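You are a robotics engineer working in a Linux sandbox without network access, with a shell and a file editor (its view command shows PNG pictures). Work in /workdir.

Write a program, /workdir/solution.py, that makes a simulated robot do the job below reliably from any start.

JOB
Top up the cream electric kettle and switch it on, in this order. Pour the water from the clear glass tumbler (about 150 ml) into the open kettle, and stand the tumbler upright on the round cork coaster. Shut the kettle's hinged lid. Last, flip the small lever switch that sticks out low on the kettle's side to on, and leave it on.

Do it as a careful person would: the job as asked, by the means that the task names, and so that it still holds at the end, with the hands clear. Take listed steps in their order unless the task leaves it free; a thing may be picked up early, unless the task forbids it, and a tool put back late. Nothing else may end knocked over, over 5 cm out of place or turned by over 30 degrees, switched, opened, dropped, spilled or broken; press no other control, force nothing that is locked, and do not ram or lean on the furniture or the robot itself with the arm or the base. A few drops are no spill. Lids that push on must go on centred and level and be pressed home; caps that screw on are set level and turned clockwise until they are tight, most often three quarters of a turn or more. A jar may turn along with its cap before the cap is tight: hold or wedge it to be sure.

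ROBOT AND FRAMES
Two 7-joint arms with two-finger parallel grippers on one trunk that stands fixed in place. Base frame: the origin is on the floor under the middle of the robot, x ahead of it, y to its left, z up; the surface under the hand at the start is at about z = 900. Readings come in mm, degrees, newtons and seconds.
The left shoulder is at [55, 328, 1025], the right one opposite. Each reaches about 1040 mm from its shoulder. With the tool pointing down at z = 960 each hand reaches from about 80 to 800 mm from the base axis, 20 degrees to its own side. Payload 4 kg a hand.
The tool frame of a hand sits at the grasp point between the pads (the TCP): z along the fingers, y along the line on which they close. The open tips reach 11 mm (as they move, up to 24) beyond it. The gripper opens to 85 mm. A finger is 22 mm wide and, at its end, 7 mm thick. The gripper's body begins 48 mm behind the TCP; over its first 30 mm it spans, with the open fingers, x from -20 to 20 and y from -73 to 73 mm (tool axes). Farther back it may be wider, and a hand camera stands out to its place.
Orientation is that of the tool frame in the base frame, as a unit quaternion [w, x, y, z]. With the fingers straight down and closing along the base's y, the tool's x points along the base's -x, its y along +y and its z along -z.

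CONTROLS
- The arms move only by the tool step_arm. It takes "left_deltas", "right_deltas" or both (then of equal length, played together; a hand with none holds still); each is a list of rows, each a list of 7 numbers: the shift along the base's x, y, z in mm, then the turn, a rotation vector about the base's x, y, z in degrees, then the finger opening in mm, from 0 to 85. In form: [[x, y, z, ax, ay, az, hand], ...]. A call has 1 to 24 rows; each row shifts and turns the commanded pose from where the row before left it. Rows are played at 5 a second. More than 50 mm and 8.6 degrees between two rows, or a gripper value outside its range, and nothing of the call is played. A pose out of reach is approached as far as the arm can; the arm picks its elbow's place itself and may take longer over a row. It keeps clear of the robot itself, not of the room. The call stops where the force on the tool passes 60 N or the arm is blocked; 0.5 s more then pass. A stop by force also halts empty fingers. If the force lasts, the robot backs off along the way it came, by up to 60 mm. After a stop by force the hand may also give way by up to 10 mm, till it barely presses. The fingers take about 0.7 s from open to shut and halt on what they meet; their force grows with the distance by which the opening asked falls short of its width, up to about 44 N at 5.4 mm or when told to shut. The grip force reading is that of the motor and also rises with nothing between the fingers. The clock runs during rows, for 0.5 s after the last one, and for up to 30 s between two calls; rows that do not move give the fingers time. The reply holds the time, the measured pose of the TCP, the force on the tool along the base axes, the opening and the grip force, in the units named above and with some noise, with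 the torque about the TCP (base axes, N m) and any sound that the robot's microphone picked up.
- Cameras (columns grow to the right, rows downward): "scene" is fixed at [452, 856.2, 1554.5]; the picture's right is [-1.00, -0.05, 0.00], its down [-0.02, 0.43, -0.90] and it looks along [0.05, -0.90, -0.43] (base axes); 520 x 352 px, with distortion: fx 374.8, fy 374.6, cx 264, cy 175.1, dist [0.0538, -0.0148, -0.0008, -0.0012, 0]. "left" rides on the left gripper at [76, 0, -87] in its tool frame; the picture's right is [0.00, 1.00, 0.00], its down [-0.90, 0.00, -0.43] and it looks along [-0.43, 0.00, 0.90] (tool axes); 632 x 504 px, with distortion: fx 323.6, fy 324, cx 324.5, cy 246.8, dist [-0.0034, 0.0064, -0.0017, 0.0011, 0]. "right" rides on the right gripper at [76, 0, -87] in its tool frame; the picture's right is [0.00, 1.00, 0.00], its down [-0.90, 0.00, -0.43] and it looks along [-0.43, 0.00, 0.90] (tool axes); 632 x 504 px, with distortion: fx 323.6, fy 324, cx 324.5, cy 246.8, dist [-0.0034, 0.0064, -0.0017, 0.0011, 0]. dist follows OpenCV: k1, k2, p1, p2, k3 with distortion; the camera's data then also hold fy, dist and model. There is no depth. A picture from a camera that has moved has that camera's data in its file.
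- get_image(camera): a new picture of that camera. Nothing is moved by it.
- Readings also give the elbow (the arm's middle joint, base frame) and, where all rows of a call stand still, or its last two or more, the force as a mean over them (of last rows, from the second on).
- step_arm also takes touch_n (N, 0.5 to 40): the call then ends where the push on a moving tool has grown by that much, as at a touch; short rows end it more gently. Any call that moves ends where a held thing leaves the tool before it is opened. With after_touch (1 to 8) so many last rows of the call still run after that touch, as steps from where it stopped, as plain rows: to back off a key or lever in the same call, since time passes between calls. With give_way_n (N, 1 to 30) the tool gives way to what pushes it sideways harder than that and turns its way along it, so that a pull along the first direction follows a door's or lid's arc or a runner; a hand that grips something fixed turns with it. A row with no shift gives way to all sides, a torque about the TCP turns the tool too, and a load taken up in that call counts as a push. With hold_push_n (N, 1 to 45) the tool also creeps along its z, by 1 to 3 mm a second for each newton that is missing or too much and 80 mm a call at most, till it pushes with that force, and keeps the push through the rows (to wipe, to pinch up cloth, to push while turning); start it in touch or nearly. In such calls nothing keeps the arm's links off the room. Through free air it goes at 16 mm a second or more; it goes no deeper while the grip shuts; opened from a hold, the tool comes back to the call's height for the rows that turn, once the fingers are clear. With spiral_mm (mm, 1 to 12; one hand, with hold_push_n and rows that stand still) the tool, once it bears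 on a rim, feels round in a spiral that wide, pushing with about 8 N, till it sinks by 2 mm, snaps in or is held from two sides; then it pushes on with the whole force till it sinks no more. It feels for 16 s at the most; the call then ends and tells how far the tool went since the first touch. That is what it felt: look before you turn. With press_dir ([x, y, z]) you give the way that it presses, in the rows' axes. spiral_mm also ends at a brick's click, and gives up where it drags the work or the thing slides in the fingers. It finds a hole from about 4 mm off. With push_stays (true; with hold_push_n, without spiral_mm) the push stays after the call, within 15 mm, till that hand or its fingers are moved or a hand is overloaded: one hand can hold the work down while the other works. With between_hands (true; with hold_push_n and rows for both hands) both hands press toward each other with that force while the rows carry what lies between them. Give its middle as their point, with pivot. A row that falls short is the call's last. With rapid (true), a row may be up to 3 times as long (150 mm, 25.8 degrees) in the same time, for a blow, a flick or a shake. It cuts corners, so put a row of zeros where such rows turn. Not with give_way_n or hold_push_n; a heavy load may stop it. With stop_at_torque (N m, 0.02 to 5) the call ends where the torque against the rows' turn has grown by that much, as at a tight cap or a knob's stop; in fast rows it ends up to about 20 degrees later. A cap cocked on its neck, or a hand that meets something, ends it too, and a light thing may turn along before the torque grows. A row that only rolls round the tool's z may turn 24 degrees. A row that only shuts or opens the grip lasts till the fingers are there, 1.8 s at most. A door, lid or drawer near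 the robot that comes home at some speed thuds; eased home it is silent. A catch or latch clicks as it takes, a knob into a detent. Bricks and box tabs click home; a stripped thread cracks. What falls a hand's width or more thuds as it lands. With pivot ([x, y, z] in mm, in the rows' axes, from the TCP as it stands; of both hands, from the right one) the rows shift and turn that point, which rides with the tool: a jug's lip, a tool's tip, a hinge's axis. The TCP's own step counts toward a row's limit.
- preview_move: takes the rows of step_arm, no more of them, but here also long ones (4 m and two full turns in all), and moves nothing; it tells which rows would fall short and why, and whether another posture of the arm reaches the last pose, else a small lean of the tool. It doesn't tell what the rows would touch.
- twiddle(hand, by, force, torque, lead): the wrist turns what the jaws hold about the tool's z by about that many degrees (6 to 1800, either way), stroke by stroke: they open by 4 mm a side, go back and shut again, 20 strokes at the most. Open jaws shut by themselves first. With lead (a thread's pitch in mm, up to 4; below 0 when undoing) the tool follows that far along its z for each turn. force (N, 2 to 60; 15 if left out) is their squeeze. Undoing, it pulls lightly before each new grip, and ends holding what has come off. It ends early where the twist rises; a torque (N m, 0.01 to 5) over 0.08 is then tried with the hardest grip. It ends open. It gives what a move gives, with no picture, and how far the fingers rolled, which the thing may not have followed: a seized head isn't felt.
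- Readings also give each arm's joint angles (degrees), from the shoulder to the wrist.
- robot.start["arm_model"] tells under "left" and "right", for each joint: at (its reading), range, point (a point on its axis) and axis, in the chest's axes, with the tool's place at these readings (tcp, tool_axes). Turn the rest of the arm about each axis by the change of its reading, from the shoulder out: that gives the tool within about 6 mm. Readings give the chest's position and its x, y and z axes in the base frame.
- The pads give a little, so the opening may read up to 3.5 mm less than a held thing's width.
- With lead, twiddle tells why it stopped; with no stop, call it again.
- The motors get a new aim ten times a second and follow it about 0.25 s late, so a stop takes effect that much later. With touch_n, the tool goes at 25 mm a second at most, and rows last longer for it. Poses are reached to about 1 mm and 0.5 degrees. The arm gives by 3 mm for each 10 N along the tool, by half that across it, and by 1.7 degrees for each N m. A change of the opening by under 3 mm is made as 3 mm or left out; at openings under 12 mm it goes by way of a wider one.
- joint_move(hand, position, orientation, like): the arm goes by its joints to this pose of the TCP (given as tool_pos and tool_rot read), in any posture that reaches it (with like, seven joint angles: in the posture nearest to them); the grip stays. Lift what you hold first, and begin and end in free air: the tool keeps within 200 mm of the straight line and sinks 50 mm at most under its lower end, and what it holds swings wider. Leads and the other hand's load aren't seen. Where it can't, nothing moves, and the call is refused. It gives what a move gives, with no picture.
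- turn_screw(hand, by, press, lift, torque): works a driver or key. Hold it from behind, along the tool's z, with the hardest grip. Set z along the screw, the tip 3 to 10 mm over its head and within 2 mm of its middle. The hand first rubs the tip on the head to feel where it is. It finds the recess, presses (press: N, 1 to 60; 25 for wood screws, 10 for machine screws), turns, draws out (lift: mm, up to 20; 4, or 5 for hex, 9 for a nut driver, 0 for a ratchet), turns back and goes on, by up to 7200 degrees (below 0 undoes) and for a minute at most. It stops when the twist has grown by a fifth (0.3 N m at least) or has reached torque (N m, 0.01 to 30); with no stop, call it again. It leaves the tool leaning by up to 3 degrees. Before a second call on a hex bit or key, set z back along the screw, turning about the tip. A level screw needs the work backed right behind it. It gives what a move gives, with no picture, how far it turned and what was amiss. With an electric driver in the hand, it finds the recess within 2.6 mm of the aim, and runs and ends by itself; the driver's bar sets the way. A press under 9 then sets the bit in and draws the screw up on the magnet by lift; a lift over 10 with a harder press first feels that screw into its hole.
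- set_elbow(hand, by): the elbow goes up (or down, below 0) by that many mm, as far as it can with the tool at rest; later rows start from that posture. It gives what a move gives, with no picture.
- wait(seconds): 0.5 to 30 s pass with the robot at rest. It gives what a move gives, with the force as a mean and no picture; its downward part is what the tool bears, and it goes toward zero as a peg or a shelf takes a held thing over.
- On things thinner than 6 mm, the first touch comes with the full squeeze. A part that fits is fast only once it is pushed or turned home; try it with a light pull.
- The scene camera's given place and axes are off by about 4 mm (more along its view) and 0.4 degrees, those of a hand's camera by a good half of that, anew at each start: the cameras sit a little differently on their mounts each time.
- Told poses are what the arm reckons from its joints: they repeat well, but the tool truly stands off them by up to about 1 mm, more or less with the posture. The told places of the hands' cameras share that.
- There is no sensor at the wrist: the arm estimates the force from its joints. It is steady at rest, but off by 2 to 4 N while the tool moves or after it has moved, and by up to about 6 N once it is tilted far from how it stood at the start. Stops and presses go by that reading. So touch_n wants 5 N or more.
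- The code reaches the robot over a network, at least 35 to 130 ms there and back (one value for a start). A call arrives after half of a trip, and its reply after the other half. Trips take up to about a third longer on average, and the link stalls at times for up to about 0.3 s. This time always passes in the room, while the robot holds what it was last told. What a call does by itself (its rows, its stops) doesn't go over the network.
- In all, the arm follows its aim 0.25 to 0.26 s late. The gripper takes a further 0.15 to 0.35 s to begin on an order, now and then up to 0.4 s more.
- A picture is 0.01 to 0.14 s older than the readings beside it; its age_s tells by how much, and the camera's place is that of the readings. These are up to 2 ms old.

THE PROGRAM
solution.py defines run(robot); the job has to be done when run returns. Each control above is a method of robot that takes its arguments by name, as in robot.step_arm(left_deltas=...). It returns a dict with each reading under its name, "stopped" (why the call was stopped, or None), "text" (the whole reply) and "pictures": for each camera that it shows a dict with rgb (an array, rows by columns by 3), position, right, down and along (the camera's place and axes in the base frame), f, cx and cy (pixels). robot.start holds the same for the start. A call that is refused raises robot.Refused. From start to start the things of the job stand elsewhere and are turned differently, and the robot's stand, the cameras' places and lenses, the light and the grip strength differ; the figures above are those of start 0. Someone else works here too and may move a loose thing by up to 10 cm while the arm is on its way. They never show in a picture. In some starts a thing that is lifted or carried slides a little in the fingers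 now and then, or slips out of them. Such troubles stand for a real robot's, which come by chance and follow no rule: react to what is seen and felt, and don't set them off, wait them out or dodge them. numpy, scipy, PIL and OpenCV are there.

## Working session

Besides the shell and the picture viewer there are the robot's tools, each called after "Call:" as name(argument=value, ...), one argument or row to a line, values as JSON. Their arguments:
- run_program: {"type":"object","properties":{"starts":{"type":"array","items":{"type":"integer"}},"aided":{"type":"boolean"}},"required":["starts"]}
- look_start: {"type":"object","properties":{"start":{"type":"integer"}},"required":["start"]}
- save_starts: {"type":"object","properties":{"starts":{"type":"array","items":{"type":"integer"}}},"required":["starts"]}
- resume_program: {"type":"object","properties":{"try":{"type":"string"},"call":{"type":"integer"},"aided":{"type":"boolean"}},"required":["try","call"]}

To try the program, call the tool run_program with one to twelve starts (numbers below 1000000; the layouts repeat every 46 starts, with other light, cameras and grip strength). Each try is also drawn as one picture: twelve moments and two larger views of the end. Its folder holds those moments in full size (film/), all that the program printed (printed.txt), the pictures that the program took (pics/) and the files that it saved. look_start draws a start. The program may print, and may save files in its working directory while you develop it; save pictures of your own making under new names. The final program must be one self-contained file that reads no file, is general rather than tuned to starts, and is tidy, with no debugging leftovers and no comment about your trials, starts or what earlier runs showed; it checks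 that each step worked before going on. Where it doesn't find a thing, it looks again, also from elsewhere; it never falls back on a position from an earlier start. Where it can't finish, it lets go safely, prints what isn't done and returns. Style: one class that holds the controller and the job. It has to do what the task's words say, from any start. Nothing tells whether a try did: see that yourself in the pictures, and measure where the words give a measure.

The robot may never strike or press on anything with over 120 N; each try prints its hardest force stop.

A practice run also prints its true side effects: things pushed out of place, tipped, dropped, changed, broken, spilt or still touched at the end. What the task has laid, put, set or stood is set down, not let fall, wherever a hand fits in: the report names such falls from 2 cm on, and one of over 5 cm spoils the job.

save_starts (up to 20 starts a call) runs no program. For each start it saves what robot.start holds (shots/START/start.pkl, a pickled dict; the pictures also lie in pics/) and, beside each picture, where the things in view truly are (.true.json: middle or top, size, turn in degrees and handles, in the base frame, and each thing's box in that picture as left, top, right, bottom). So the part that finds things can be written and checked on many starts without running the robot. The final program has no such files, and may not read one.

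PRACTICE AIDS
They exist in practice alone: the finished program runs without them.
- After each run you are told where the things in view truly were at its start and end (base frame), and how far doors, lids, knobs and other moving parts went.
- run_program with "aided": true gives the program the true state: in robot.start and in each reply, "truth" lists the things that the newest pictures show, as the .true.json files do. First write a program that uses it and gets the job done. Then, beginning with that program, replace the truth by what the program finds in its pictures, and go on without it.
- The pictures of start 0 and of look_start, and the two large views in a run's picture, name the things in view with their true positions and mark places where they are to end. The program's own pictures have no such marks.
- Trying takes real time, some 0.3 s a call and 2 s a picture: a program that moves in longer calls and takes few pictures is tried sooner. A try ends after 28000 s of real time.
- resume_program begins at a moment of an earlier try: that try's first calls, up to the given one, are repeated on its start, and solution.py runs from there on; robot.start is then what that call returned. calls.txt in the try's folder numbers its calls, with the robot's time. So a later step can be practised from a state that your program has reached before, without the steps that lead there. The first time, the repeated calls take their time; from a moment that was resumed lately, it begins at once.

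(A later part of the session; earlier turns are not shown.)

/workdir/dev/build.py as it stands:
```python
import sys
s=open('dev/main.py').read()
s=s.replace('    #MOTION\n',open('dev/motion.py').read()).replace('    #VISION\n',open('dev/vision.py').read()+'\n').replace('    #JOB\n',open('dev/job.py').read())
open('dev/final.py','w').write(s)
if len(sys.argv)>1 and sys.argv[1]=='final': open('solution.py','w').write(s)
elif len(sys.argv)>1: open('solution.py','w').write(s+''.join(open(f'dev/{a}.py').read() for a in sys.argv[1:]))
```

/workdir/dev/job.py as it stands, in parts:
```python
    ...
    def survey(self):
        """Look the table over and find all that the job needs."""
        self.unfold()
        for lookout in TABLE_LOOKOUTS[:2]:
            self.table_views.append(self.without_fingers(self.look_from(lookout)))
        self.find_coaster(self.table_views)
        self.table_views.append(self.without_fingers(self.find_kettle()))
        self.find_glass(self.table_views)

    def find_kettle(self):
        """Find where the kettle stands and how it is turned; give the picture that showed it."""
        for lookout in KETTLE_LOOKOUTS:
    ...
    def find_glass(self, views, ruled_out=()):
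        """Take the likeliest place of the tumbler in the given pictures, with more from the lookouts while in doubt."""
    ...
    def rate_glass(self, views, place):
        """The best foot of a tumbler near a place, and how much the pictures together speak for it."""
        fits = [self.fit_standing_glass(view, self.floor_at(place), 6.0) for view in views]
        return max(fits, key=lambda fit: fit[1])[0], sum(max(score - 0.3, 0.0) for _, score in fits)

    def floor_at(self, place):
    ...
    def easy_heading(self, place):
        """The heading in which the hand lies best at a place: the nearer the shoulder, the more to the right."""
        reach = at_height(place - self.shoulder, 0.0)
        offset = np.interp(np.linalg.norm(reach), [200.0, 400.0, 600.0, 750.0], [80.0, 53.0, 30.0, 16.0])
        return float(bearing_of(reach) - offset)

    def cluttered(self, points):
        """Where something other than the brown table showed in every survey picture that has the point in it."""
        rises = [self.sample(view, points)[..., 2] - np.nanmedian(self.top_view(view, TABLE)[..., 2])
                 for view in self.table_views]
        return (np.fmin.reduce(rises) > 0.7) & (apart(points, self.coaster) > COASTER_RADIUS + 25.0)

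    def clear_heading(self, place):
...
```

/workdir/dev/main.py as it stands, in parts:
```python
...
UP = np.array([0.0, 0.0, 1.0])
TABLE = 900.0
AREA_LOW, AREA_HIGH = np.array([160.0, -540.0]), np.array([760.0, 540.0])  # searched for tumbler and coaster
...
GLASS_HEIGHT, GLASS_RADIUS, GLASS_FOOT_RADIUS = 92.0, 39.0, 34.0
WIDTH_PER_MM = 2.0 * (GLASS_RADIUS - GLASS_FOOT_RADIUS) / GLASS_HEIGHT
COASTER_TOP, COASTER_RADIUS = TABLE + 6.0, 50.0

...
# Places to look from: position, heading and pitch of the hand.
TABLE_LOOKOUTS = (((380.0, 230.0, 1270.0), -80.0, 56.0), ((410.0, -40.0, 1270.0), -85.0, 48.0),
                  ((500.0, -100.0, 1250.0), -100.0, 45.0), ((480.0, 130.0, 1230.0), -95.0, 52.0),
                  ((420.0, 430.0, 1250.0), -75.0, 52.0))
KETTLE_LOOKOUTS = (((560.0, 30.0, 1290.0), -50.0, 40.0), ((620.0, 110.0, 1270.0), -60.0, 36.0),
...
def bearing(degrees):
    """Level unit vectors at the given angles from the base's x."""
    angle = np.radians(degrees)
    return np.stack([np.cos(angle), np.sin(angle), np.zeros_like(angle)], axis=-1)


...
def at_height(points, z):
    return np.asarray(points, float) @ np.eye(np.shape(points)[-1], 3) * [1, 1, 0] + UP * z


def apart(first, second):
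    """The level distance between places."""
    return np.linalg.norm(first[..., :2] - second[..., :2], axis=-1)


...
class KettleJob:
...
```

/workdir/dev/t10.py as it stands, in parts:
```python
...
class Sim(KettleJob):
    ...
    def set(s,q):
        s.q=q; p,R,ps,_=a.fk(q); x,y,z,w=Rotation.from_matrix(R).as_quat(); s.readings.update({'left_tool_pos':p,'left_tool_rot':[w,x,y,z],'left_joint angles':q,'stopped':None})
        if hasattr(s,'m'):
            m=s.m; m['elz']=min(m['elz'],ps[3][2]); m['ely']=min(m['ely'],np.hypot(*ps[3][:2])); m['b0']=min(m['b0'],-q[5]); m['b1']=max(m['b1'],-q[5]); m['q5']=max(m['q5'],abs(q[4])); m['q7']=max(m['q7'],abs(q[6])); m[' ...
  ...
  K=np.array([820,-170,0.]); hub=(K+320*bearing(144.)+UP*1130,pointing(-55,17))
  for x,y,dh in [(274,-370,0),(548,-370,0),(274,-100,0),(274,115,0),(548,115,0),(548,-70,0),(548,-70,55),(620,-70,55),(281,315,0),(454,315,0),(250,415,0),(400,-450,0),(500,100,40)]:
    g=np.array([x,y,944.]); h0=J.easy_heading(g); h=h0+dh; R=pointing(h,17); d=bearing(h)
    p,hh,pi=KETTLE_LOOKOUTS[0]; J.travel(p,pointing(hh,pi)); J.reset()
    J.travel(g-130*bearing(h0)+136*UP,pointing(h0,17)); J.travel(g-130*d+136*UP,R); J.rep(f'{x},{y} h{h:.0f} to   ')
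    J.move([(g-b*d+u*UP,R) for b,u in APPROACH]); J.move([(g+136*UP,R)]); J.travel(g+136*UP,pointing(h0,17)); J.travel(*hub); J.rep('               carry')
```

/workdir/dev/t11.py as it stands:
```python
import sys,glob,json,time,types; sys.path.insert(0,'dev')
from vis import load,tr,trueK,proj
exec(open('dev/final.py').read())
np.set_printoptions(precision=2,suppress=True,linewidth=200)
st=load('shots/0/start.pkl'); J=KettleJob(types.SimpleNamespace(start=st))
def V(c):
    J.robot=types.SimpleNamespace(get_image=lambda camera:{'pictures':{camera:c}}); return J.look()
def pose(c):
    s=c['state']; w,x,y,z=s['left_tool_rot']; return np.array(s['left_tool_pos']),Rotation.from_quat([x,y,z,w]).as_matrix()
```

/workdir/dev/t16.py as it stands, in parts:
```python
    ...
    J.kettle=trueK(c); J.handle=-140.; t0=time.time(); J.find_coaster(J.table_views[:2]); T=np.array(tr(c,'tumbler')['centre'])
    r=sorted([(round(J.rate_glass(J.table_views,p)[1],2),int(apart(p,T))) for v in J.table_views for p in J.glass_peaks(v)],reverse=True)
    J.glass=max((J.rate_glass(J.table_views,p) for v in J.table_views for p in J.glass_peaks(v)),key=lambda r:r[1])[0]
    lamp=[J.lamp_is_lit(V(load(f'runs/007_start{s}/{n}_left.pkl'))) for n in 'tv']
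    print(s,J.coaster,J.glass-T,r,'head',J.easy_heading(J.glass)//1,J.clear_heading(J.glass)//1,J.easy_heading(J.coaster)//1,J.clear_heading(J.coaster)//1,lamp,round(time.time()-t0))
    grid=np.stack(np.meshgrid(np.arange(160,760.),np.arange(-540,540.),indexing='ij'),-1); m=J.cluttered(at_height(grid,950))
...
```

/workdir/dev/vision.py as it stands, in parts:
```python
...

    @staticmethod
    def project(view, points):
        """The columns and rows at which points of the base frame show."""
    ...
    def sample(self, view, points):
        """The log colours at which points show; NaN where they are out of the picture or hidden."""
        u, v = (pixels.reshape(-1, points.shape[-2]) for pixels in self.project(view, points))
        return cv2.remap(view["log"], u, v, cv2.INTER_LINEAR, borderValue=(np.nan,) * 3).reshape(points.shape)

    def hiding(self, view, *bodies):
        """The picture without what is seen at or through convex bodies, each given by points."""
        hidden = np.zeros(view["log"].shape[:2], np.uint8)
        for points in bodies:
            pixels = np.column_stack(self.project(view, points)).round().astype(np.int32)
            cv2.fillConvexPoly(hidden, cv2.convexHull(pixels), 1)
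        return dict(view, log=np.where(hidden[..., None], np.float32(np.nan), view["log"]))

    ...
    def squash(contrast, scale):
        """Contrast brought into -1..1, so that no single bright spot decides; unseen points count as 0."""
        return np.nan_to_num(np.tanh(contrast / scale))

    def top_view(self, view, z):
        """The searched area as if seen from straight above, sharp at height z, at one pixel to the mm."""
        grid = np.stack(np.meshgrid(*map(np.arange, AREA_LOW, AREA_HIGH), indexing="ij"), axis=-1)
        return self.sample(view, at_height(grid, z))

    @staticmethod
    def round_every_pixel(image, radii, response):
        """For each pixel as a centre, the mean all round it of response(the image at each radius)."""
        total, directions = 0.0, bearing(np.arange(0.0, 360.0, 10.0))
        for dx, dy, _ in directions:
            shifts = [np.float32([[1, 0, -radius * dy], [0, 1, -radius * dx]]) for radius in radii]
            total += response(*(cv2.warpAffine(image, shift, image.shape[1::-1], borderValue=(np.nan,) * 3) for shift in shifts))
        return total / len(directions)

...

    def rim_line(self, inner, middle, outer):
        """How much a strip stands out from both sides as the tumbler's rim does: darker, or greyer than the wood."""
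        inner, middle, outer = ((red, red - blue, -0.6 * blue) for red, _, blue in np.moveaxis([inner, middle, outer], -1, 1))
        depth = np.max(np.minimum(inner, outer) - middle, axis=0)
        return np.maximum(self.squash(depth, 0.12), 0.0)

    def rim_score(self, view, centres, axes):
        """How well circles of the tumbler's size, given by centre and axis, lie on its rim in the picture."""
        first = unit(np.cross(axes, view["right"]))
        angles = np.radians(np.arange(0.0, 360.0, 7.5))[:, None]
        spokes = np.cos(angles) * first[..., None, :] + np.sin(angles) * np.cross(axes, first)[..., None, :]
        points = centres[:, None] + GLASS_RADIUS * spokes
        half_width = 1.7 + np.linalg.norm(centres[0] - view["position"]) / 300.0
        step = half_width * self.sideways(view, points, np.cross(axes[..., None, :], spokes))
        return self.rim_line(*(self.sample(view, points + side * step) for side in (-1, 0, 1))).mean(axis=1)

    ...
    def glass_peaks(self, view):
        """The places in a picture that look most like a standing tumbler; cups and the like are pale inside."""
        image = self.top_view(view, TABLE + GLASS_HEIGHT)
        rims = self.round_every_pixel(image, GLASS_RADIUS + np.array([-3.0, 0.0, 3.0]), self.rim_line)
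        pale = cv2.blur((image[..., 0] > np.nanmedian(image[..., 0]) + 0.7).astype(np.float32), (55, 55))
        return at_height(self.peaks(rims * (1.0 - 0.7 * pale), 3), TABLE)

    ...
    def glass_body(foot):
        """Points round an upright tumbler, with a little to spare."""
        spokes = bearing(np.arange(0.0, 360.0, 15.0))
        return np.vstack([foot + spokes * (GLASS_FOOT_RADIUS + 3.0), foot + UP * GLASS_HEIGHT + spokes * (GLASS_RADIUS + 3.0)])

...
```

View /workdir/dev/m1.png

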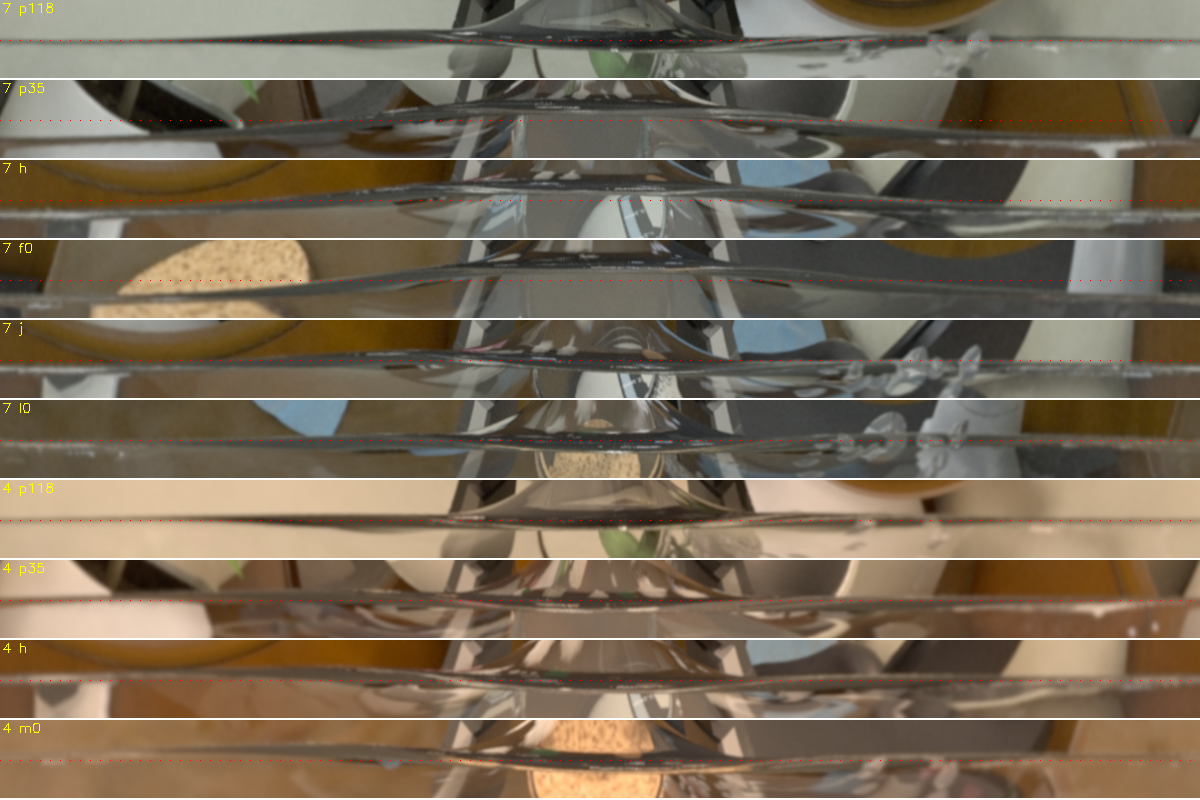

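```bash
cd /workdir; ls dev; sed -i 's/^    J.find_glass(J.table_views)$/    J.glass=max((J.rate_glass(J.table_views,p) for v in J.table_views for p in J.glass_peaks(v)),key=lambda r:r[1])[0]/' dev/t16.py; python3 dev/build.py; python3 dev/t16.py
```

```text
aided.py
base.py
build.py
final.py
head.py
job.py
kin.py
m1.png
m2.png
main.py
mont.py
motion.py
show.py
summ.py
t1.py
t10.py
t11.py
t12.py
t13.py
t14.py
t15.py
t16.py
t2.py
t3.py
t4.py
t5.py
t6.py
t7.py
t8.py
t9.py
vis.py
vision.py
13 [298.  83. 906.] [  0.  -1. -46.] [(0.95, 2), (0.95, 1), (0.94, 1), (0.1, 156), (0.04, 75), (0.0, 378), (0.0, 316), (0.0, 116), (0.0, 53)] head -66.0 -14.0 -106.0 -99.0 [False, False] 20
33 [403. -98. 906.] [  0.   1. -46.] [(0.71, 3), (0.71, 2), (0.6, 377), (0.05, 614), (0.05, 217), (0.0, 596), (0.0, 355), (0.0, 329), (0.0, 22)] head -77.0 -19.0 -87.0 -102.0 [False, True] 18
7 [326. -77. 906.] [  1.   1. -46.] [(0.21, 1), (0.08, 286), (0.03, 461), (0.02, 454), (0.0, 580), (0.0, 421), (0.0, 390), (0.0, 388), (0.0, 169)] head -108.0 -98.0 -100.0 -115.0 [False, True] 17
4 [293. 312. 906.] [  1.  -2. -46.] [(0.44, 4), (0.44, 3), (0.14, 252), (0.0, 485), (0.0, 346), (0.0, 269), (0.0, 224), (0.0, 198), (0.0, 196)] head -84.0 -84.0 -79.0 -79.0 [False, True] 18
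20 [447. 136. 906.] [ -3.  -0. -46.] [(0.54, 6), (0.54, 4), (0.54, 3), (0.42, 231), (0.0, 442), (0.0, 317), (0.0, 316), (0.0, 256), (0.0, 220)] head -74.0 -71.0 -75.0 -90.0 [False, True] 20
26 [289. 116. 906.] [302.  83. -46.] [(0.61, 311), (0.29, 6), (0.29, 3), (0.06, 349), (0.01, 398), (0.0, 376), (0.0, 299), (0.0, 78), (0.0, 75)] head -60.0 -8.0 -107.0 -97.0 [False, True] 19
```

View /workdir/dev/m1.png

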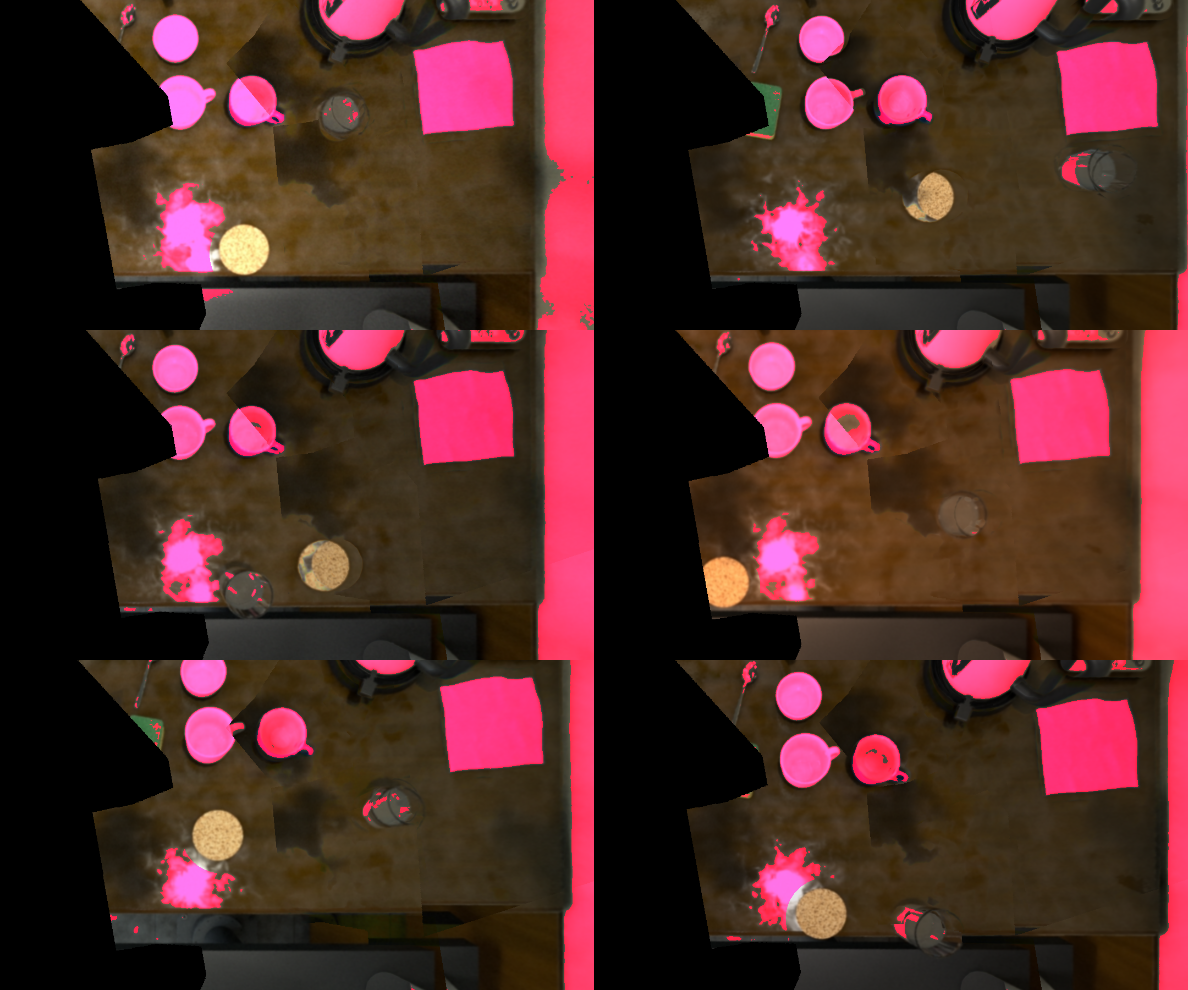

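```bash
cd /workdir; python3 - <<'E'
def sub(f,a,b):
    s=open(f).read(); assert a in s,(f,a); open(f,'w').write(s.replace(a,b))
sub('dev/main.py','''TABLE_LOOKOUTS = (((380.0, 230.0, 1270.0), -80.0, 56.0), ((410.0, -40.0, 1270.0), -85.0, 48.0),
                  ((500.0, -100.0, 1250.0), -100.0, 45.0), ((480.0, 130.0, 1230.0), -95.0, 52.0),
                  ((420.0, 430.0, 1250.0), -75.0, 52.0))''','''TABLE_LOOKOUTS = (((430.0, 400.0, 1270.0), -60.0, 52.0), ((400.0, 190.0, 1270.0), -80.0, 52.0),
                  ((410.0, -40.0, 1270.0), -85.0, 48.0), ((480.0, -150.0, 1220.0), -100.0, 42.0),
                  ((500.0, 100.0, 1200.0), -100.0, 42.0))''')
sub('dev/main.py','COASTER_TOP, COASTER_RADIUS','RIM_CUES = np.float32([[1, 1, 0], [0, 0, 0], [0, -1, -0.6]])  # in which its rim is low: red, red over blue, lack of blue\nCOASTER_TOP, COASTER_RADIUS')
v=open('dev/vision.py').read()
a=v.index('    def rim_line'); b=v.index('    def rim_score')
v=v[:a]+'''    def rim_line(self, inner, middle, outer):
        """How far a strip lies below both its sides in any of the rim's cues."""
        return np.maximum(self.squash(np.max(np.minimum(inner, outer) - middle, axis=-1), 0.12), 0.0)

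'''+v[b:]
open('dev/vision.py','w').write(v)
sub('dev/vision.py','self.sample(view, points + side * step) for side','self.sample(view, points + side * step) @ RIM_CUES for side')
sub('dev/vision.py','self.round_every_pixel(image, GLASS_RADIUS','self.round_every_pixel(image @ RIM_CUES, GLASS_RADIUS')
sub('dev/vision.py','np.nanmedian(image[..., 0]) + 0.7','self.wood(view)[0] + 0.7')
sub('dev/vision.py','''    def top_view(self, view, z):
        """The searched area as if seen from straight above, sharp at height z, at one pixel to the mm."""
        grid = np.stack(np.meshgrid(*map(np.arange, AREA_LOW, AREA_HIGH), indexing="ij"), axis=-1)
        return self.sample(view, at_height(grid, z))
''','''    def top_view(self, view, z, step=1.0):
        """The searched area as if seen from straight above, sharp at height z, in pixels of so many mm."""
        grid = np.stack(np.meshgrid(*map(np.arange, AREA_LOW, AREA_HIGH, [step, step]), indexing="ij"), axis=-1)
        return self.sample(view, at_height(grid, z))

    def wood(self, view):
        """The log colour of the table's top in a picture."""
        return np.nanmedian(self.top_view(view, TABLE, 10.0), axis=(0, 1))
''')
sub('dev/job.py','''        return max(fits, key=lambda fit: fit[1])[0], sum(max(score - 0.3, 0.0) for _, score in fits)
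''','''        foot = max(fits, key=lambda fit: fit[1])[0]
        inside = foot + GLASS_HEIGHT * UP + np.arange(8.0, 30.0, 4.0)[:, None, None] * bearing(np.arange(0.0, 360.0, 20.0))
        pale = [np.mean(self.sample(view, inside)[..., 0] > self.wood(view)[0] + 0.7) for view in views]
        return foot, sum(max(score - 0.3, 0.0) for _, score in fits) - 0.25 * sum(share ** 2 for share in pale)
''')
sub('dev/job.py','''        rises = [self.sample(view, points)[..., 2] - np.nanmedian(self.top_view(view, TABLE)[..., 2])
                 for view in self.table_views]
        return (np.fmin.reduce(rises) > 0.7) & (apart(points, self.coaster) > COASTER_RADIUS + 25.0)
''','''        rises = np.array([self.sample(view, points)[..., 2] - self.wood(view)[2] for view in self.table_views])
        return (np.fmin.reduce(rises) > 0.7) & (np.isfinite(rises).sum(axis=0) > 1)
''')
sub('dev/job.py','''"""Where something other than the brown table showed in every survey picture that has the point in it."""''','''"""Where something other than the brown table showed in all survey pictures; glare shifts from one to the next."""''')
sub('dev/job.py','TABLE_LOOKOUTS[:2]','TABLE_LOOKOUTS[:3]')
sub('dev/job.py','''        self.find_glass(self.table_views)
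''','''        self.find_glass(self.table_views)
        disc = self.coaster + (COASTER_RADIUS + 6.0) * bearing(np.arange(0.0, 360.0, 15.0))
        self.table_views = [self.hiding(view, self.glass_body(self.glass), disc) for view in self.table_views]
''')
E
cat > dev/wrap.py <<'E'


import pickle, time, functools
np.set_printoptions(precision=0, suppress=True, linewidth=200)
class Spy:
    def __init__(s, r):
        s.r=r; s.start=r.start; s.Refused=r.Refused; s.n=0; s.truth=r.start.get('truth'); s.last={}; s.state=dict(r.start)
    def get(s,name,key='centre'):
        for t in s.truth or []:
            if t['name']==name and key in t: return t
    def __getattr__(s, name):
        def call(**k):
            s.n+=1
            try: r=getattr(s.r,name)(**k)
            except s.Refused as e:
                print(f'#{s.n} REFUSED',name,k.get('position'),e); raise
            if r.get('truth'): s.truth=r['truth']
            if name=='get_image':
                c=k['camera']; p=dict(r['pictures'][c]); p['state']={a:b for a,b in s.state.items() if a not in('pictures','arm_model','truth')}; p['truth']=s.truth
                import inspect
                who=[f.function for f in inspect.stack()[2:6] if f.function not in('look','look_from','w')][0]
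                pickle.dump(p,open(f'{s.n:03d}_{who}_{c}.pkl','wb'))
            else:
                s.state.update(r); h=k.get('hand','left'); T=s.get('tumbler'); tt=''
                if T:
                    w,x,y,z=s.state['left_tool_rot']; R=Rotation.from_quat([x,y,z,w]).as_matrix(); d=R.T@(np.array(T['centre'])-s.state['left_tool_pos'])
                    if np.linalg.norm(d)<60: tt=f" in{d} tilt{T['tilt']}"
                print(f"#{s.n} {name[:5]} t{r['t']:.0f} p{np.array(r[h+'_tool_pos'])} q{np.array(r[h+'_joint angles'])} w{r[h+'_width']} e{r[h+'_elbow'][2]:.0f}{tt}",(r['stopped'] or '')[:150],r.get('heard') or '')
            for nm,key in(('tumbler','centre'),('coaster','top'),('electric kettle','centre')):
                t=s.get(nm,key)
                if t:
                    p=np.array(t[key]); q=s.last.get(nm); s.last[nm]=p
                    if q is not None and np.linalg.norm(p-q)>8 and not(nm=='tumbler' and 60<s.state['left_width']<82): print(f'   !!MOVED {nm} {q}->{p} tilt {t.get("tilt")}')
            return r
        return call
def logged(name, fmt):
    f=getattr(KettleJob,name)
    def w(self,*a,**k):
        r=f(self,*a,**k)
        try: m=fmt(self,r,a)
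        except Exception as e: m='? '+repr(e)
        if m: print('     ',name,m)
        return r
    setattr(KettleJob,name,w)
def err(J,p,name,key='centre'):
    t=J.robot.get(name,key); return np.round(p[:2]-t[key][:2],0) if t else p[:2]
def kerr(J,p):
    t=J.robot.get('kettle lid','pivot'); return (p-(np.array(t['pivot'])-62*bearing(-140.)))[:2] if t else p[:2]
import inspect
def caller(): return [f.function for f in inspect.stack()[3:5]]
logged('fit_standing_glass',lambda J,r,a:'' if {'rate_glass'}&set(caller()) else f"{err(J,r[0],'tumbler')} {r[1]:.2f}")
logged('rate_glass',lambda J,r,a:f"{err(J,r[0],'tumbler')} {r[1]:.2f}" if r[1]>.08 else '')
logged('fit_coaster',lambda J,r,a:'' if a[2]==4. else f"{err(J,r[0],'coaster','top')} {r[1]:.2f} {getattr(J,'dbg','')}")
logged('spot_coaster',lambda J,r,a:f"{err(J,r[0],'coaster','top')} {r[1]:.2f}")
logged('fit_kettle',lambda J,r,a:f"{kerr(J,r[0])} {r[1]+140:.1f} {r[2]:.2f} {r[3]:.2f}")
logged('fit_held_glass',lambda J,r,a:f"{r[0]} {r[1]:.2f}")
logged('check_grip',lambda J,r,a:f"{J.grip}")
logged('clear_heading',lambda J,r,a:f"{a[0]} easy {J.easy_heading(a[0]):.0f} -> {r:.0f}")
logged('lamp_is_lit',lambda J,r,a:f"{r}")
def run(robot):
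    t0=time.process_time(); KettleJob(Spy(robot)).run(); print('cpu',round(time.process_time()-t0)); print(' '*3000)
E
python3 dev/build.py wrap; python3 dev/t16.py | cut -c1-170; sed -i 's/J.travel(g-130\*bearing(h0)+136\*UP,pointing(h0,17)); J.travel(g-130\*d+136\*UP,R)/J.turn_over(g,h); J.travel(g-72*d+136*UP,R)/; s/,(500,100,40)//' dev/t10.py; python3 dev/t10.py | sed -n '1,8p;21,24p'
```

```text
13 [298.  83. 906.] [  0.  -1. -46.] [(np.float64(0.95), 2), (np.float64(0.95), 1), (np.float64(0.94), 1), (np.float64(0.04), 75), (np.float64(0.0), 378), (np.float64(0.0
33 [403. -98. 906.] [  0.   1. -46.] [(np.float64(0.71), 3), (np.float64(0.71), 2), (np.float64(0.19), 377), (np.float64(0.05), 614), (np.float64(0.05), 217), (np.float64
7 [326. -77. 906.] [  1.   1. -46.] [(np.float64(0.21), 1), (np.float64(0.03), 461), (np.float64(0.02), 454), (np.float64(0.0), 421), (np.float64(-0.0), 413), (np.float64
4 [293. 312. 906.] [  1.  -2. -46.] [(np.float64(0.44), 4), (np.float64(0.44), 3), (np.float64(0.0), 485), (np.float64(0.0), 346), (np.float64(-0.0), 269), (np.float64(0.
20 [447. 136. 906.] [ -3.  -0. -46.] [(np.float64(0.54), 6), (np.float64(0.54), 4), (np.float64(0.54), 3), (np.float64(0.11), 231), (np.float64(0.0), 442), (np.float64(0.
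26 [289. 116. 906.] [302.  83. -46.] [(np.float64(0.37), 311), (np.float64(0.29), 6), (np.float64(0.29), 3), (np.float64(0.06), 349), (np.float64(0.0), 398), (np.float64(
(430.0, 400.0, 1270.0) tilt 0 dev 4 elz 1442 ely 364 b0 94 b1 108 q5 139 q7 96 q4 77 err 0 jump 16 [ -29.    7.   14.   69.  139. -108.  -88.]
(400.0, 190.0, 1270.0) tilt 0 dev 4 elz 1445 ely 341 b0 99 b1 104 q5 141 q7 99 q4 77 err 0 jump 19 [  6.   0.  15.  77. 141. -99. -99.]
(410.0, -40.0, 1270.0) tilt 0 dev 5 elz 1441 ely 317 b0 80 b1 88 q5 142 q7 119 q4 77 err 0 jump 18 [  38.    8.   15.   71.  141.  -80. -119.]
(480.0, -150.0, 1220.0) tilt 0 dev 7 elz 1386 ely 316 b0 85 b1 85 q5 126 q7 105 q4 53 err 0 jump 22 [  36.   30.   15.   53.  126.  -85. -105.]
(500.0, 100.0, 1200.0) tilt 0 dev 5 elz 1407 ely 345 b0 91 b1 100 q5 128 q7 92 q4 68 err 0 jump 15 [   9.   23.   14.   68.  128. -100.  -80.]
(560.0, 30.0, 1290.0) tilt 1 dev 6 elz 1428 ely 325 b0 58 b1 86 q5 148 q7 140 q4 75 err 0 jump 26 [  31.    7.   15.   74.  148.  -58. -140.]
(620.0, 110.0, 1270.0) tilt 2 dev 7 elz 1427 ely 362 b0 72 b1 72 q5 126 q7 110 q4 69 err 0 jump 30 [  10.   17.   15.   69.  126.  -72. -110.]
(500.0, 200.0, 1290.0) tilt 2 dev 6 elz 1433 ely 341 b0 45 b1 55 q5 167 q7 161 q4 97 err 0 jump 35 [  22.  -14.   11.   97.  167.  -45. -161.]
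548,-70 h-11 to    tilt 3 dev 21 elz 1404 ely 197 b0 39 b1 55 q5 109 q7 94 q4 128 err 0 jump 58 [ 81.  22.  15. 120. -76. -51.  38.]
               carry tilt 3 dev 17 elz 1326 ely 149 b0 35 b1 56 q5 76 q7 48 q4 124 err 0 jump 54 [ 24.  15.  15. 118.  69. -49. -48.]
620,-70 h-2 to    tilt 3 dev 23 elz 1388 ely 178 b0 34 b1 51 q5 109 q7 98 q4 116 err 0 jump 60 [ 74.  30.  15. 105. -86. -51.  47.]
               carry tilt 3 dev 18 elz 1301 ely 158 b0 32 b1 52 q5 86 q7 50 q4 118 err 0 jump 59 [ 24.  15.  15. 118.  69. -49. -48.]
```

```bash
cd /workdir; python3 - <<'E'
def sub(f,a,b):
    s=open(f).read(); assert a in s,(f,a); open(f,'w').write(s.replace(a,b))
sub('dev/job.py','''        pale = [np.mean(self.sample(view, inside)[..., 0] > self.wood(view)[0] + 0.7) for view in views]
        return foot, sum(max(score - 0.3, 0.0) for _, score in fits) - 0.25 * sum(share ** 2 for share in pale)''','''        pale = [self.is_pale(view, self.sample(view, inside)).mean() for view in views]
        return foot, sum(max(score - 0.3, 0.0) for _, score in fits) - 0.3 * sum(share ** 2 for share in pale)''')
sub('dev/vision.py','(image[..., 0] > self.wood(view)[0] + 0.7).astype','self.is_pale(view, image).astype')
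sub('dev/vision.py','''    @staticmethod
    def round_every_pixel''','''    def is_pale(self, view, colours):
        return np.mean(colours - self.wood(view), axis=-1) > 0.7

    @staticmethod
    def round_every_pixel''')
sub('dev/t16.py','round(J.rate_glass(J.table_views,p)[1],2)','round(float(J.rate_glass(J.table_views,p)[1]),2)')
sub('dev/t16.py','J.glass-T,r,','J.glass-T,r[:5],')
E
python3 dev/build.py wrap; python3 dev/t16.py | cut -c1-170
```

```text
13 [298.  83. 906.] [  0.  -1. -46.] [(0.95, 2), (0.94, 1), (0.94, 1), (0.04, 75), (0.0, 378)] head -66.0 -6.0 -106.0 -106.0 [False, False] 32
33 [403. -98. 906.] [  0.   1. -46.] [(0.71, 3), (0.71, 2), (0.05, 614), (0.05, 377), (0.05, 217)] head -77.0 -22.0 -87.0 -87.0 [False, True] 30
7 [326. -77. 906.] [  1.   1. -46.] [(0.21, 1), (0.03, 461), (0.02, 454), (0.0, 421), (0.0, 388)] head -108.0 -108.0 -100.0 -102.0 [False, True] 28
4 [293. 312. 906.] [  1.  -2. -46.] [(0.44, 4), (0.44, 3), (-0.0, 485), (0.0, 242), (-0.0, 224)] head -84.0 -84.0 -79.0 -79.0 [False, True] 31
20 [447. 136. 906.] [ -3.  -0. -46.] [(0.54, 6), (0.54, 4), (0.54, 3), (0.0, 442), (0.0, 359)] head -74.0 -71.0 -75.0 -75.0 [False, True] 32
26 [289. 116. 906.] [  1.  -3. -46.] [(0.29, 6), (0.29, 3), (0.27, 311), (0.06, 349), (-0.0, 398)] head -109.0 -109.0 -107.0 -107.0 [False, True] 30
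```

Call:
run_program(
  starts=[26,13],
  aided=true,
)

```text
start 26: the program ran to its end; ended at 179 s after 84 calls; force stops 0; side effects: none; picture: runs/008_start26/film.png
truly, at the start (base frame, mm): tumbler middle [274.0, -53.0, 946.0], turned 90.0 degrees; electric kettle middle [746.0, -190.0, 1014.0], turned -140.0 degrees; coaster top [289.0, 122.0, 906.0], turned -75.0 degrees; kettle lid middle [729.0, -205.0, 1172.0], turned to 82.0 degrees (shut 0.0, open 82.0); kettle switch middle [665.0, -132.0, 938.0], turned to 0.0 degrees (shut 0.0, open 14.0); sponge middle [570.0, 285.0, 916.0]; coaster middle [289.0, 122.0, 903.0], turned -75.0 degrees; teacup middle [575.0, 150.0, 931.0], turned -70.0 degrees; blue cloth middle [614.0, -389.0, 901.0], its own corners [[509.0, -305.0, 902.0], [526.0, -492.0, 902.0], [714.0, -466.0, 901.0], [693.0, -282.0, 902.0]], 95% lying open; creased tissue middle [667.0, 446.0, 902.0], its own corners [[617.0, 499.0, 903.0], [626.0, 387.0, 900.0], [718.0, 393.0, 902.0], [711.0, 504.0, 902.0]], 100% lying open; cloth drawer middle [456.0, -265.0, 746.0], slid to 0.0 (shut 0.0, open 370.0); teacup middle [570.0, 20.0, 931.0], turned -120.0 degrees; tea drawer middle [456.0, 185.0, 746.0], slid to -0.0 (shut 0.0, open 370.0); dip dish middle [705.0, 170.0, 915.0], turned -90.0 degrees; teaspoon middle [720.0, 280.0, 907.0], turned -20.0 degrees
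truly, at the end (base frame, mm): tumbler middle [290.0, 115.0, 952.0], turned 99.0 degrees; electric kettle middle [746.0, -190.0, 1014.0], turned -140.0 degrees; coaster top [289.0, 122.0, 906.0], turned -75.0 degrees; kettle lid middle [768.0, -173.0, 1115.0], turned to -0.0 degrees (shut 0.0, open 82.0); kettle switch middle [665.0, -132.0, 938.0], turned to 0.0 degrees (shut 0.0, open 14.0); teacup middle [570.0, 20.0, 931.0], turned -120.0 degrees; teacup middle [575.0, 150.0, 931.0], turned -70.0 degrees; dip dish middle [705.0, 170.0, 915.0], turned -90.0 degrees
truly, parts that move: kettle lid turns from 0 (shut) to 82 (open) degrees: 82 at the start, -0 to 82 on the way, -0 at the end; kettle switch turns from 0 (shut) to 14 (open) degrees: 0 at the start, 0 to 0 on the way, 0 at the end; cloth drawer slides from 0 (shut) to 370 (open) mm: 0 at the start, 0 to 0 on the way, 0 at the end; tea drawer slides from 0 (shut) to 370 (open) mm: -0 at the start, -0 to -0 on the way, -0 at the end; kitchen scale tare button slides from 0 (shut) to 2 (open) mm: -0 at the start, -0 to -0 on the way, -0 at the end

start 13: the program ran to its end; ended at 186 s after 84 calls; force stops 0; side effects: none; picture: runs/008_start13/film.png
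truly, at the start (base frame, mm): tumbler middle [548.0, -77.0, 946.0], turned 111.0 degrees; electric kettle middle [746.0, -140.0, 1014.0], turned -140.0 degrees; coaster top [297.0, 84.0, 906.0], turned 162.0 degrees; kettle lid middle [729.0, -155.0, 1172.0], turned to 82.0 degrees (shut 0.0, open 82.0); kettle switch middle [665.0, -82.0, 938.0], turned to 0.0 degrees (shut 0.0, open 14.0); blue cloth middle [614.0, -339.0, 901.0], its own corners [[509.0, -255.0, 902.0], [526.0, -442.0, 902.0], [714.0, -416.0, 901.0], [693.0, -232.0, 902.0]], 95% lying open; sponge middle [570.0, 335.0, 916.0]; teacup middle [575.0, 200.0, 931.0], turned -70.0 degrees; coaster middle [297.0, 84.0, 903.0], turned 162.0 degrees; kitchen scale tare button middle [774.0, -420.0, 919.0], slid to -0.0 (shut 0.0, open 2.0); teacup middle [570.0, 70.0, 931.0], turned -120.0 degrees; creased tissue middle [667.0, 496.0, 902.0], its own corners [[617.0, 549.0, 903.0], [626.0, 437.0, 900.0], [718.0, 443.0, 902.0], [711.0, 554.0, 902.0]], 100% lying open; kettle base middle [770.0, -120.0, 911.0], turned -140.0 degrees; dip dish middle [705.0, 220.0, 915.0], turned -90.0 degrees; kitchen scale middle [860.0, -365.0, 909.0], turned -90.0 degrees; teaspoon middle [720.0, 330.0, 907.0], turned -20.0 degrees
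truly, at the end (base frame, mm): tumbler middle [296.0, 82.0, 952.0], turned 24.0 degrees; electric kettle middle [746.0, -140.0, 1014.0], turned -140.0 degrees; coaster top [297.0, 84.0, 906.0], turned 162.0 degrees; kettle lid middle [768.0, -123.0, 1115.0], turned to -0.0 degrees (shut 0.0, open 82.0); kettle switch middle [665.0, -82.0, 938.0], turned to 0.0 degrees (shut 0.0, open 14.0); teacup middle [570.0, 70.0, 931.0], turned -120.0 degrees; teacup middle [575.0, 200.0, 931.0], turned -70.0 degrees; dip dish middle [705.0, 220.0, 915.0], turned -90.0 degrees
truly, parts that move: kettle lid turns from 0 (shut) to 82 (open) degrees: 82 at the start, -0 to 82 on the way, -0 at the end; kettle switch turns from 0 (shut) to 14 (open) degrees: 0 at the start, 0 to 0 on the way, 0 at the end; kitchen scale tare button slides from 0 (shut) to 2 (open) mm: -0 at the start, -0 to -0 on the way, -0 at the end
```

```bash
cd /workdir; cut -c1-190 runs/008_start26/printed.txt | grep -v '^ *$'; tail -12 runs/008_start13/printed.txt | cut -c1-190
```

```text
#1 joint t10 p[ 420. -325. 1380.] q[  1. -17.  -0.  74.   1.  78.  -1.] w85.3 e1427  
#2 joint t26 p[ 430.  400. 1270.] q[ -33.    7.   10.   69.  140. -108.  -89.] w85.3 e1442  
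#3 joint t26 p[ 430.  400. 1270.] q[ -33.    7.   10.   69.  140. -108.  -89.] w85.3 e1442  
#5 joint t28 p[ 415.  295. 1270.] q[ -17.    2.   10.   75.  141. -104.  -92.] w85.3 e1445  
#6 joint t30 p[ 400.  190. 1270.] q[ -8.   0.   1.  77. 142. -99. -99.] w85.3 e1446  
#8 joint t32 p[ 405.   74. 1270.] q[  22.    2.   12.   77.  142.  -88. -111.] w85.3 e1445  
#9 joint t34 p[ 410.  -40. 1270.] q[  37.    8.   14.   71.  142.  -80. -119.] w85.3 e1441  
      spot_coaster [ 1. -6.] 0.88
      spot_coaster [-1. -5.] 0.65
      spot_coaster [  52. -203.] 0.17
#11 joint t37 p[ 485.   -5. 1279.] q[  35.    7.   17.   74.  143.  -70. -127.] w85.3 e1442  
#12 joint t39 p[ 560.   30. 1290.] q[  35.    8.   20.   74.  147.  -58. -139.] w85.3 e1442  
      fit_kettle [ 3. -3.] 0.8 0.75 0.60
      fit_kettle [5. 0.] 125.0 0.73 0.18
      rate_glass [ 1. -2.] 0.62
      rate_glass [ 1. -2.] 0.62
      rate_glass [ 1. -2.] 0.62
      clear_heading [275. -55. 900.] easy -108 -> -108
#15 joint t65 p[ 472.   24. 1220.] q[  27.    3.   18.   98.  121.  -61. -100.] w85.3 e1445  
#16 joint t67 p[ 385.   19. 1150.] q[ 21.   8.  18. 114. 108. -76. -64.] w85.3 e1441  
#17 joint t70 p[ 298.   13. 1080.] q[ 16.  20.  13. 123. 109. -88. -35.] w85.3 e1421  
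      fit_standing_glass [0. 0.] 0.65
#19 step_ t72 p[296.  15. 994.] q[ 14.  33.  11. 128. 106. -84. -18.] w85.3 e1378  
      fit_standing_glass [1. 1.] 0.83
#21 step_ t74 p[287. -14. 956.] q[ 18.  39.   9. 130. 100. -81. -11.] w85.3 e1353 in[ 2. -0. 42.] tilt0  
      fit_standing_glass [1. 1.] 0.84
#23 step_ t77 p[274. -52. 944.] q[ 22.  41.   6. 130.  92. -77.  -9.] w85.3 e1344 in[3. 0. 0.] tilt0  
      fit_standing_glass [0. 2.] 0.82
#25 step_ t78 p[274. -52. 944.] q[ 22.  40.   6. 130.  92. -77. -10.] w75.1 e1345 in[ 3. -1.  1.] tilt0  
      fit_held_glass [52. -1. -0. -0.] 0.79
#27 step_ t80 p[275. -52. 964.] q[ 23.  37.   7. 130.  94. -78. -14.] w75.1 e1361 in[ 2. -0.  1.] tilt0  
#28 step_ t82 p[ 274.  -52. 1080.] q[ 23.  18.   6. 125. 100. -79. -38.] w75.1 e1424 in[ 3. -0.  1.] tilt0  
#29 joint t83 p[ 353.  -30. 1097.] q[ 23.  13.  12. 128.  90. -71. -41.] w75.1 e1434 in[ 2. -1.  1.] tilt0  
#30 joint t85 p[ 433.  -10. 1113.] q[ 24.   9.  12. 130.  75. -57. -42.] w75.1 e1440 in[ 3. -0.  2.] tilt0  
#31 joint t87 p[ 512.   11. 1130.] q[ 34.   7.  16. 128.  52. -38. -37.] w74.8 e1442 in[ 3. -1.  1.] tilt1  
      fit_held_glass [51.  1. -0.  1.] 0.89
      fit_held_glass [50.  2. -0.  3.] 0.91
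      check_grip [48. -0.  0.  0.]
#33 joint t89 p[ 613.   -3. 1163.] q[ 28.  16.  14. 109.  68. -38. -56.] w74.8 e1429 in[ 3. -1.  1.] tilt1  
#34 joint t91 p[ 714.  -17. 1196.] q[ 24.  26.  14.  86.  84. -38. -76.] w74.8 e1402 in[ 3. -1.  1.] tilt1  
      fit_held_glass [51. -1.  0.  0.] 0.83
      fit_held_glass [48.  5. -1.  4.] 0.80
      check_grip [48. -0.  0.  0.]
      fit_kettle [5. 0.] 124.6 0.73 0.18
#37 step_ t95 p[ 811. -130. 1177.] q[ 30.  45.  17.  56.  94. -33. -98.] w74.8 e1321 in[ 3. -2.  1.] tilt1  
      fit_kettle [5. 0.] 119.0 0.74 0.18
      fit_held_glass [51.  1.  0.  1.] 0.95
      fit_held_glass [51.  1.  0.  1.] 0.95
      check_grip [48. -0.  0.  0.]
#40 step_ t97 p[ 814. -129. 1178.] q[ 31.  45.  17.  56.  95. -31. -95.] w74.8 e1322 in[ 3. -3.  1.] tilt6  
#41 step_ t99 p[ 828. -116. 1190.] q[ 33.  43.  15.  60.  90. -17. -54.] w74.8 e1333 in[ 2. -3.  1.] tilt41  
      fit_held_glass [51.  0. -1.  1.] 0.82
      fit_held_glass [50.  2. -0.  3.] 0.84
      check_grip [48. -0.  0.  0.]
#43 step_ t100 p[ 827. -115. 1191.] q[ 33.  42.  14.  61.  89. -16. -51.] w74.8 e1334 in[ 1. -3.  2.] tilt43  
#44 step_ t105 p[ 836. -136. 1199.] q[ 33.  48.  23.  58.  61. -34.   8.] w74.8 e1302 in[ 0. -1.  2.] tilt81  
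      fit_held_glass [51.  1. -1.  1.] 0.91
      fit_held_glass [51.  1. -1.  1.] 0.92
      check_grip [48. -0.  0.  0.]
#46 step_ t107 p[ 835. -139. 1198.] q[ 33.  49.  23.  58.  59. -37.  13.] w74.8 e1298 in[ 0. -2.  2.] tilt84  
#47 step_ t110 p[ 813. -157. 1211.] q[ 31.  54.  26.  56.  49. -54.  52.] w74.8 e1267 in[-0. -1.  2.] tilt118  
#48 wait t112 p[ 813. -158. 1211.] q[ 31.  54.  26.  56.  49. -54.  52.] w74.8 e1268 in[ 0. -1.  1.] tilt118  
      fit_held_glass [52.  1. -1.  1.] 0.95
      fit_held_glass [51.  2. -1.  2.] 0.96
      check_grip [48. -0.  0.  0.]
#50 step_ t118 p[ 811. -130. 1175.] q[ 29.  45.  15.  56.  96. -33. -99.] w74.5 e1321 in[ 3. -2.  1.] tilt1  
#51 step_ t120 p[ 712.  -17. 1200.] q[ 22.  26.  11.  86.  86. -37. -78.] w74.1 e1404 in[ 2. -2.  1.] tilt2  
#52 step_ t121 p[ 712.  -18. 1200.] q[ 22.  26.  11.  86.  86. -36. -78.] w74.1 e1404 in[ 3. -2.  2.] tilt1  
#53 joint t123 p[ 612.   -3. 1165.] q[ 26.  16.  11. 108.  68. -36. -56.] w74.1 e1430 in[ 2. -2.  2.] tilt1  
#54 joint t125 p[ 512.   11. 1130.] q[ 33.   7.  14. 128.  53. -39. -38.] w74.1 e1442 in[ 3. -2.  2.] tilt1  
Done: pour the water into the kettle
#55 joint t128 p[ 448.   82. 1123.] q[ 19.   2.  22. 123. 101. -59. -59.] w74.1 e1445 in[ 3. -1.  1.] tilt11  
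#56 joint t130 p[ 384.  152. 1116.] q[  2.   4.  16. 113. 126. -81. -59.] w74.1 e1445 in[ 2. -0.  2.] tilt21  
#57 joint t132 p[ 321.  222. 1111.] q[ -1.   5.  17. 105. 144. -97. -51.] w74.1 e1444 in[2. 0. 1.] tilt30  
      fit_held_glass [51.  1. -1. -0.] 0.83
      fit_held_glass [49.  4. -1.  3.] 0.90
      check_grip [48. -0.  0.  0.]
      fit_coaster [-0. -4.] 0.84 (0.84, 0.41, 1.78)
      clear_heading [289. 118. 906.] easy -107 -> -107
#60 joint t134 p[ 305.  170. 1096.] q[ -2.  10.  16. 115. 133. -97. -42.] w74.1 e1439 in[ 1. -0.  2.] tilt15  
#61 joint t136 p[ 288.  117. 1080.] q[ -2.  18.  13. 126. 123. -96. -29.] w74.1 e1423 in[ 2. -1.  2.] tilt1  
      fit_held_glass [51.  1. -0. -0.] 0.79
      fit_held_glass [50.  3. -1.  2.] 0.88
      check_grip [48. -0.  0.  0.]
#63 step_ t138 p[288. 118. 989.] q[ -4.  32.  12. 130. 122. -88. -12.] w74.1 e1379 in[ 2. -0.  2.] tilt1  
      fit_held_glass [51.  0.  0.  0.] 0.74
      fit_held_glass [49.  4. -1.  2.] 0.83
      check_grip [48. -0.  0.  0.]
#65 step_ t140 p[290. 118. 968.] q[ -5.  37.  11. 131. 121. -86.  -8.] w74.1 e1362 in[ 2. -0.  2.] tilt1  
#66 step_ t142 p[289. 118. 951.] q[ -5.  40.  11. 131. 120. -84.  -6.] w74.1 e1349 in[ 3. -1.  2.] tilt1 stopped in row 11 (left hand): the force on the tool changed by as much as was asked;
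#67 step_ t144 p[289. 118. 950.] q[ -5.  40.  10. 131. 120. -84.  -6.] w74.1 e1349 in[ 2. -1.  2.] tilt1 stopped in row 3 (left hand): the force on the tool changed by as much as was asked; 
#68 step_ t145 p[289. 118. 950.] q[ -5.  40.  10. 131. 120. -84.  -6.] w85.3 e1348 in[ 2. -2.  2.] tilt0  
#69 step_ t148 p[ 309.  186. 1087.] q[ -12.   22.   14.  118.  130. -104.  -27.] w85.3 e1415  
      fit_standing_glass [-0. -0.] 0.81
      fit_coaster [-0. -1.] 0.92 (0.92, 0.58, 1.02)
Done: stand the tumbler on the coaster
#71 joint t151 p[ 392.  134. 1155.] q[ -3.   9.  14. 111. 117. -91. -59.] w85.3 e1440  
#72 joint t154 p[ 476.   82. 1222.] q[  8.   2.   8.  98. 120. -68. -94.] w85.3 e1445  
#73 joint t157 p[ 560.   30. 1290.] q[  30.    8.   14.   74.  148.  -58. -140.] w85.3 e1442  
      fit_kettle [ 3. -3.] 0.7 0.75 0.62
      fit_kettle [5. 0.] 125.2 0.72 0.18
#76 step_ t159 p[ 560.   30. 1290.] q[  30.    7.   14.   74.  148.  -58. -140.] w0.0 e1442  
#77 joint t161 p[ 594.  -65. 1269.] q[  39.   15.   13.   72.  153.  -44. -150.] w0.0 e1431  
#78 joint t163 p[ 630. -159. 1250.] q[  50.   25.   20.   65.  154.  -36. -159.] w0.0 e1406  
#79 step_ t164 p[ 673. -201. 1211.] q[  52.   35.   26.   56.  145.  -36. -155.] w0.0 e1369  
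#80 step_ t172 p[ 762. -124. 1150.] q[  35.   40.   15.   57.  134.  -34. -137.] w0.0 e1346  click
#81 step_ t175 p[ 763. -124. 1141.] q[  34.   40.   14.   59.  133.  -31. -134.] w0.0 e1347  
#82 step_ t176 p[ 733.  -95. 1208.] q[  36.   33.   20.   58.  136.  -40. -139.] w0.0 e1375  
Stopped, as the hand didn't get to [ 733.  -95. 1217.]: out of reach. Not done: shut the lid; switch the kettle on
#83 joint t177 p[ 646.  -33. 1250.] q[  35.   19.   18.   70.  141.  -46. -138.] w0.0 e1421  
#84 joint t179 p[ 560.   30. 1291.] q[  32.    8.   16.   74.  148.  -58. -139.] w0.0 e1442  
cpu 35
      fit_kettle [0. 1.] 112.2 0.78 0.39
#77 step_ t167 p[ 559.   31. 1290.] q[  30.    7.   14.   74.  148.  -58. -140.] w0.0 e1442  
#78 joint t169 p[ 627. -106. 1249.] q[  43.   20.   15.   72.  152.  -34. -153.] w0.0 e1421  
#79 step_ t171 p[ 670. -146. 1212.] q[  45.   29.   18.   66.  146.  -33. -150.] w0.0 e1393  
#80 step_ t178 p[ 761.  -68. 1150.] q[  26.   36.    8.   64.  133.  -32. -129.] w0.0 e1366  click
#81 step_ t181 p[ 760.  -68. 1141.] q[  26.   36.    6.   66.  131.  -29. -126.] w0.0 e1366  
#82 step_ t182 p[ 730.  -38. 1208.] q[  27.   29.   11.   64.  138.  -39. -134.] w0.0 e1392  
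Stopped, as the hand didn't get to [ 730.  -38. 1217.]: out of reach. Not done: shut the lid; switch the kettle on
#83 joint t184 p[ 645.   -5. 1249.] q[  29.   18.   14.   72.  142.  -47. -136.] w0.0 e1426  
#84 joint t186 p[ 560.   30. 1290.] q[  31.    8.   15.   74.  148.  -58. -140.] w0.0 e1442  
cpu 33
                                                                                                                                                                                              
```

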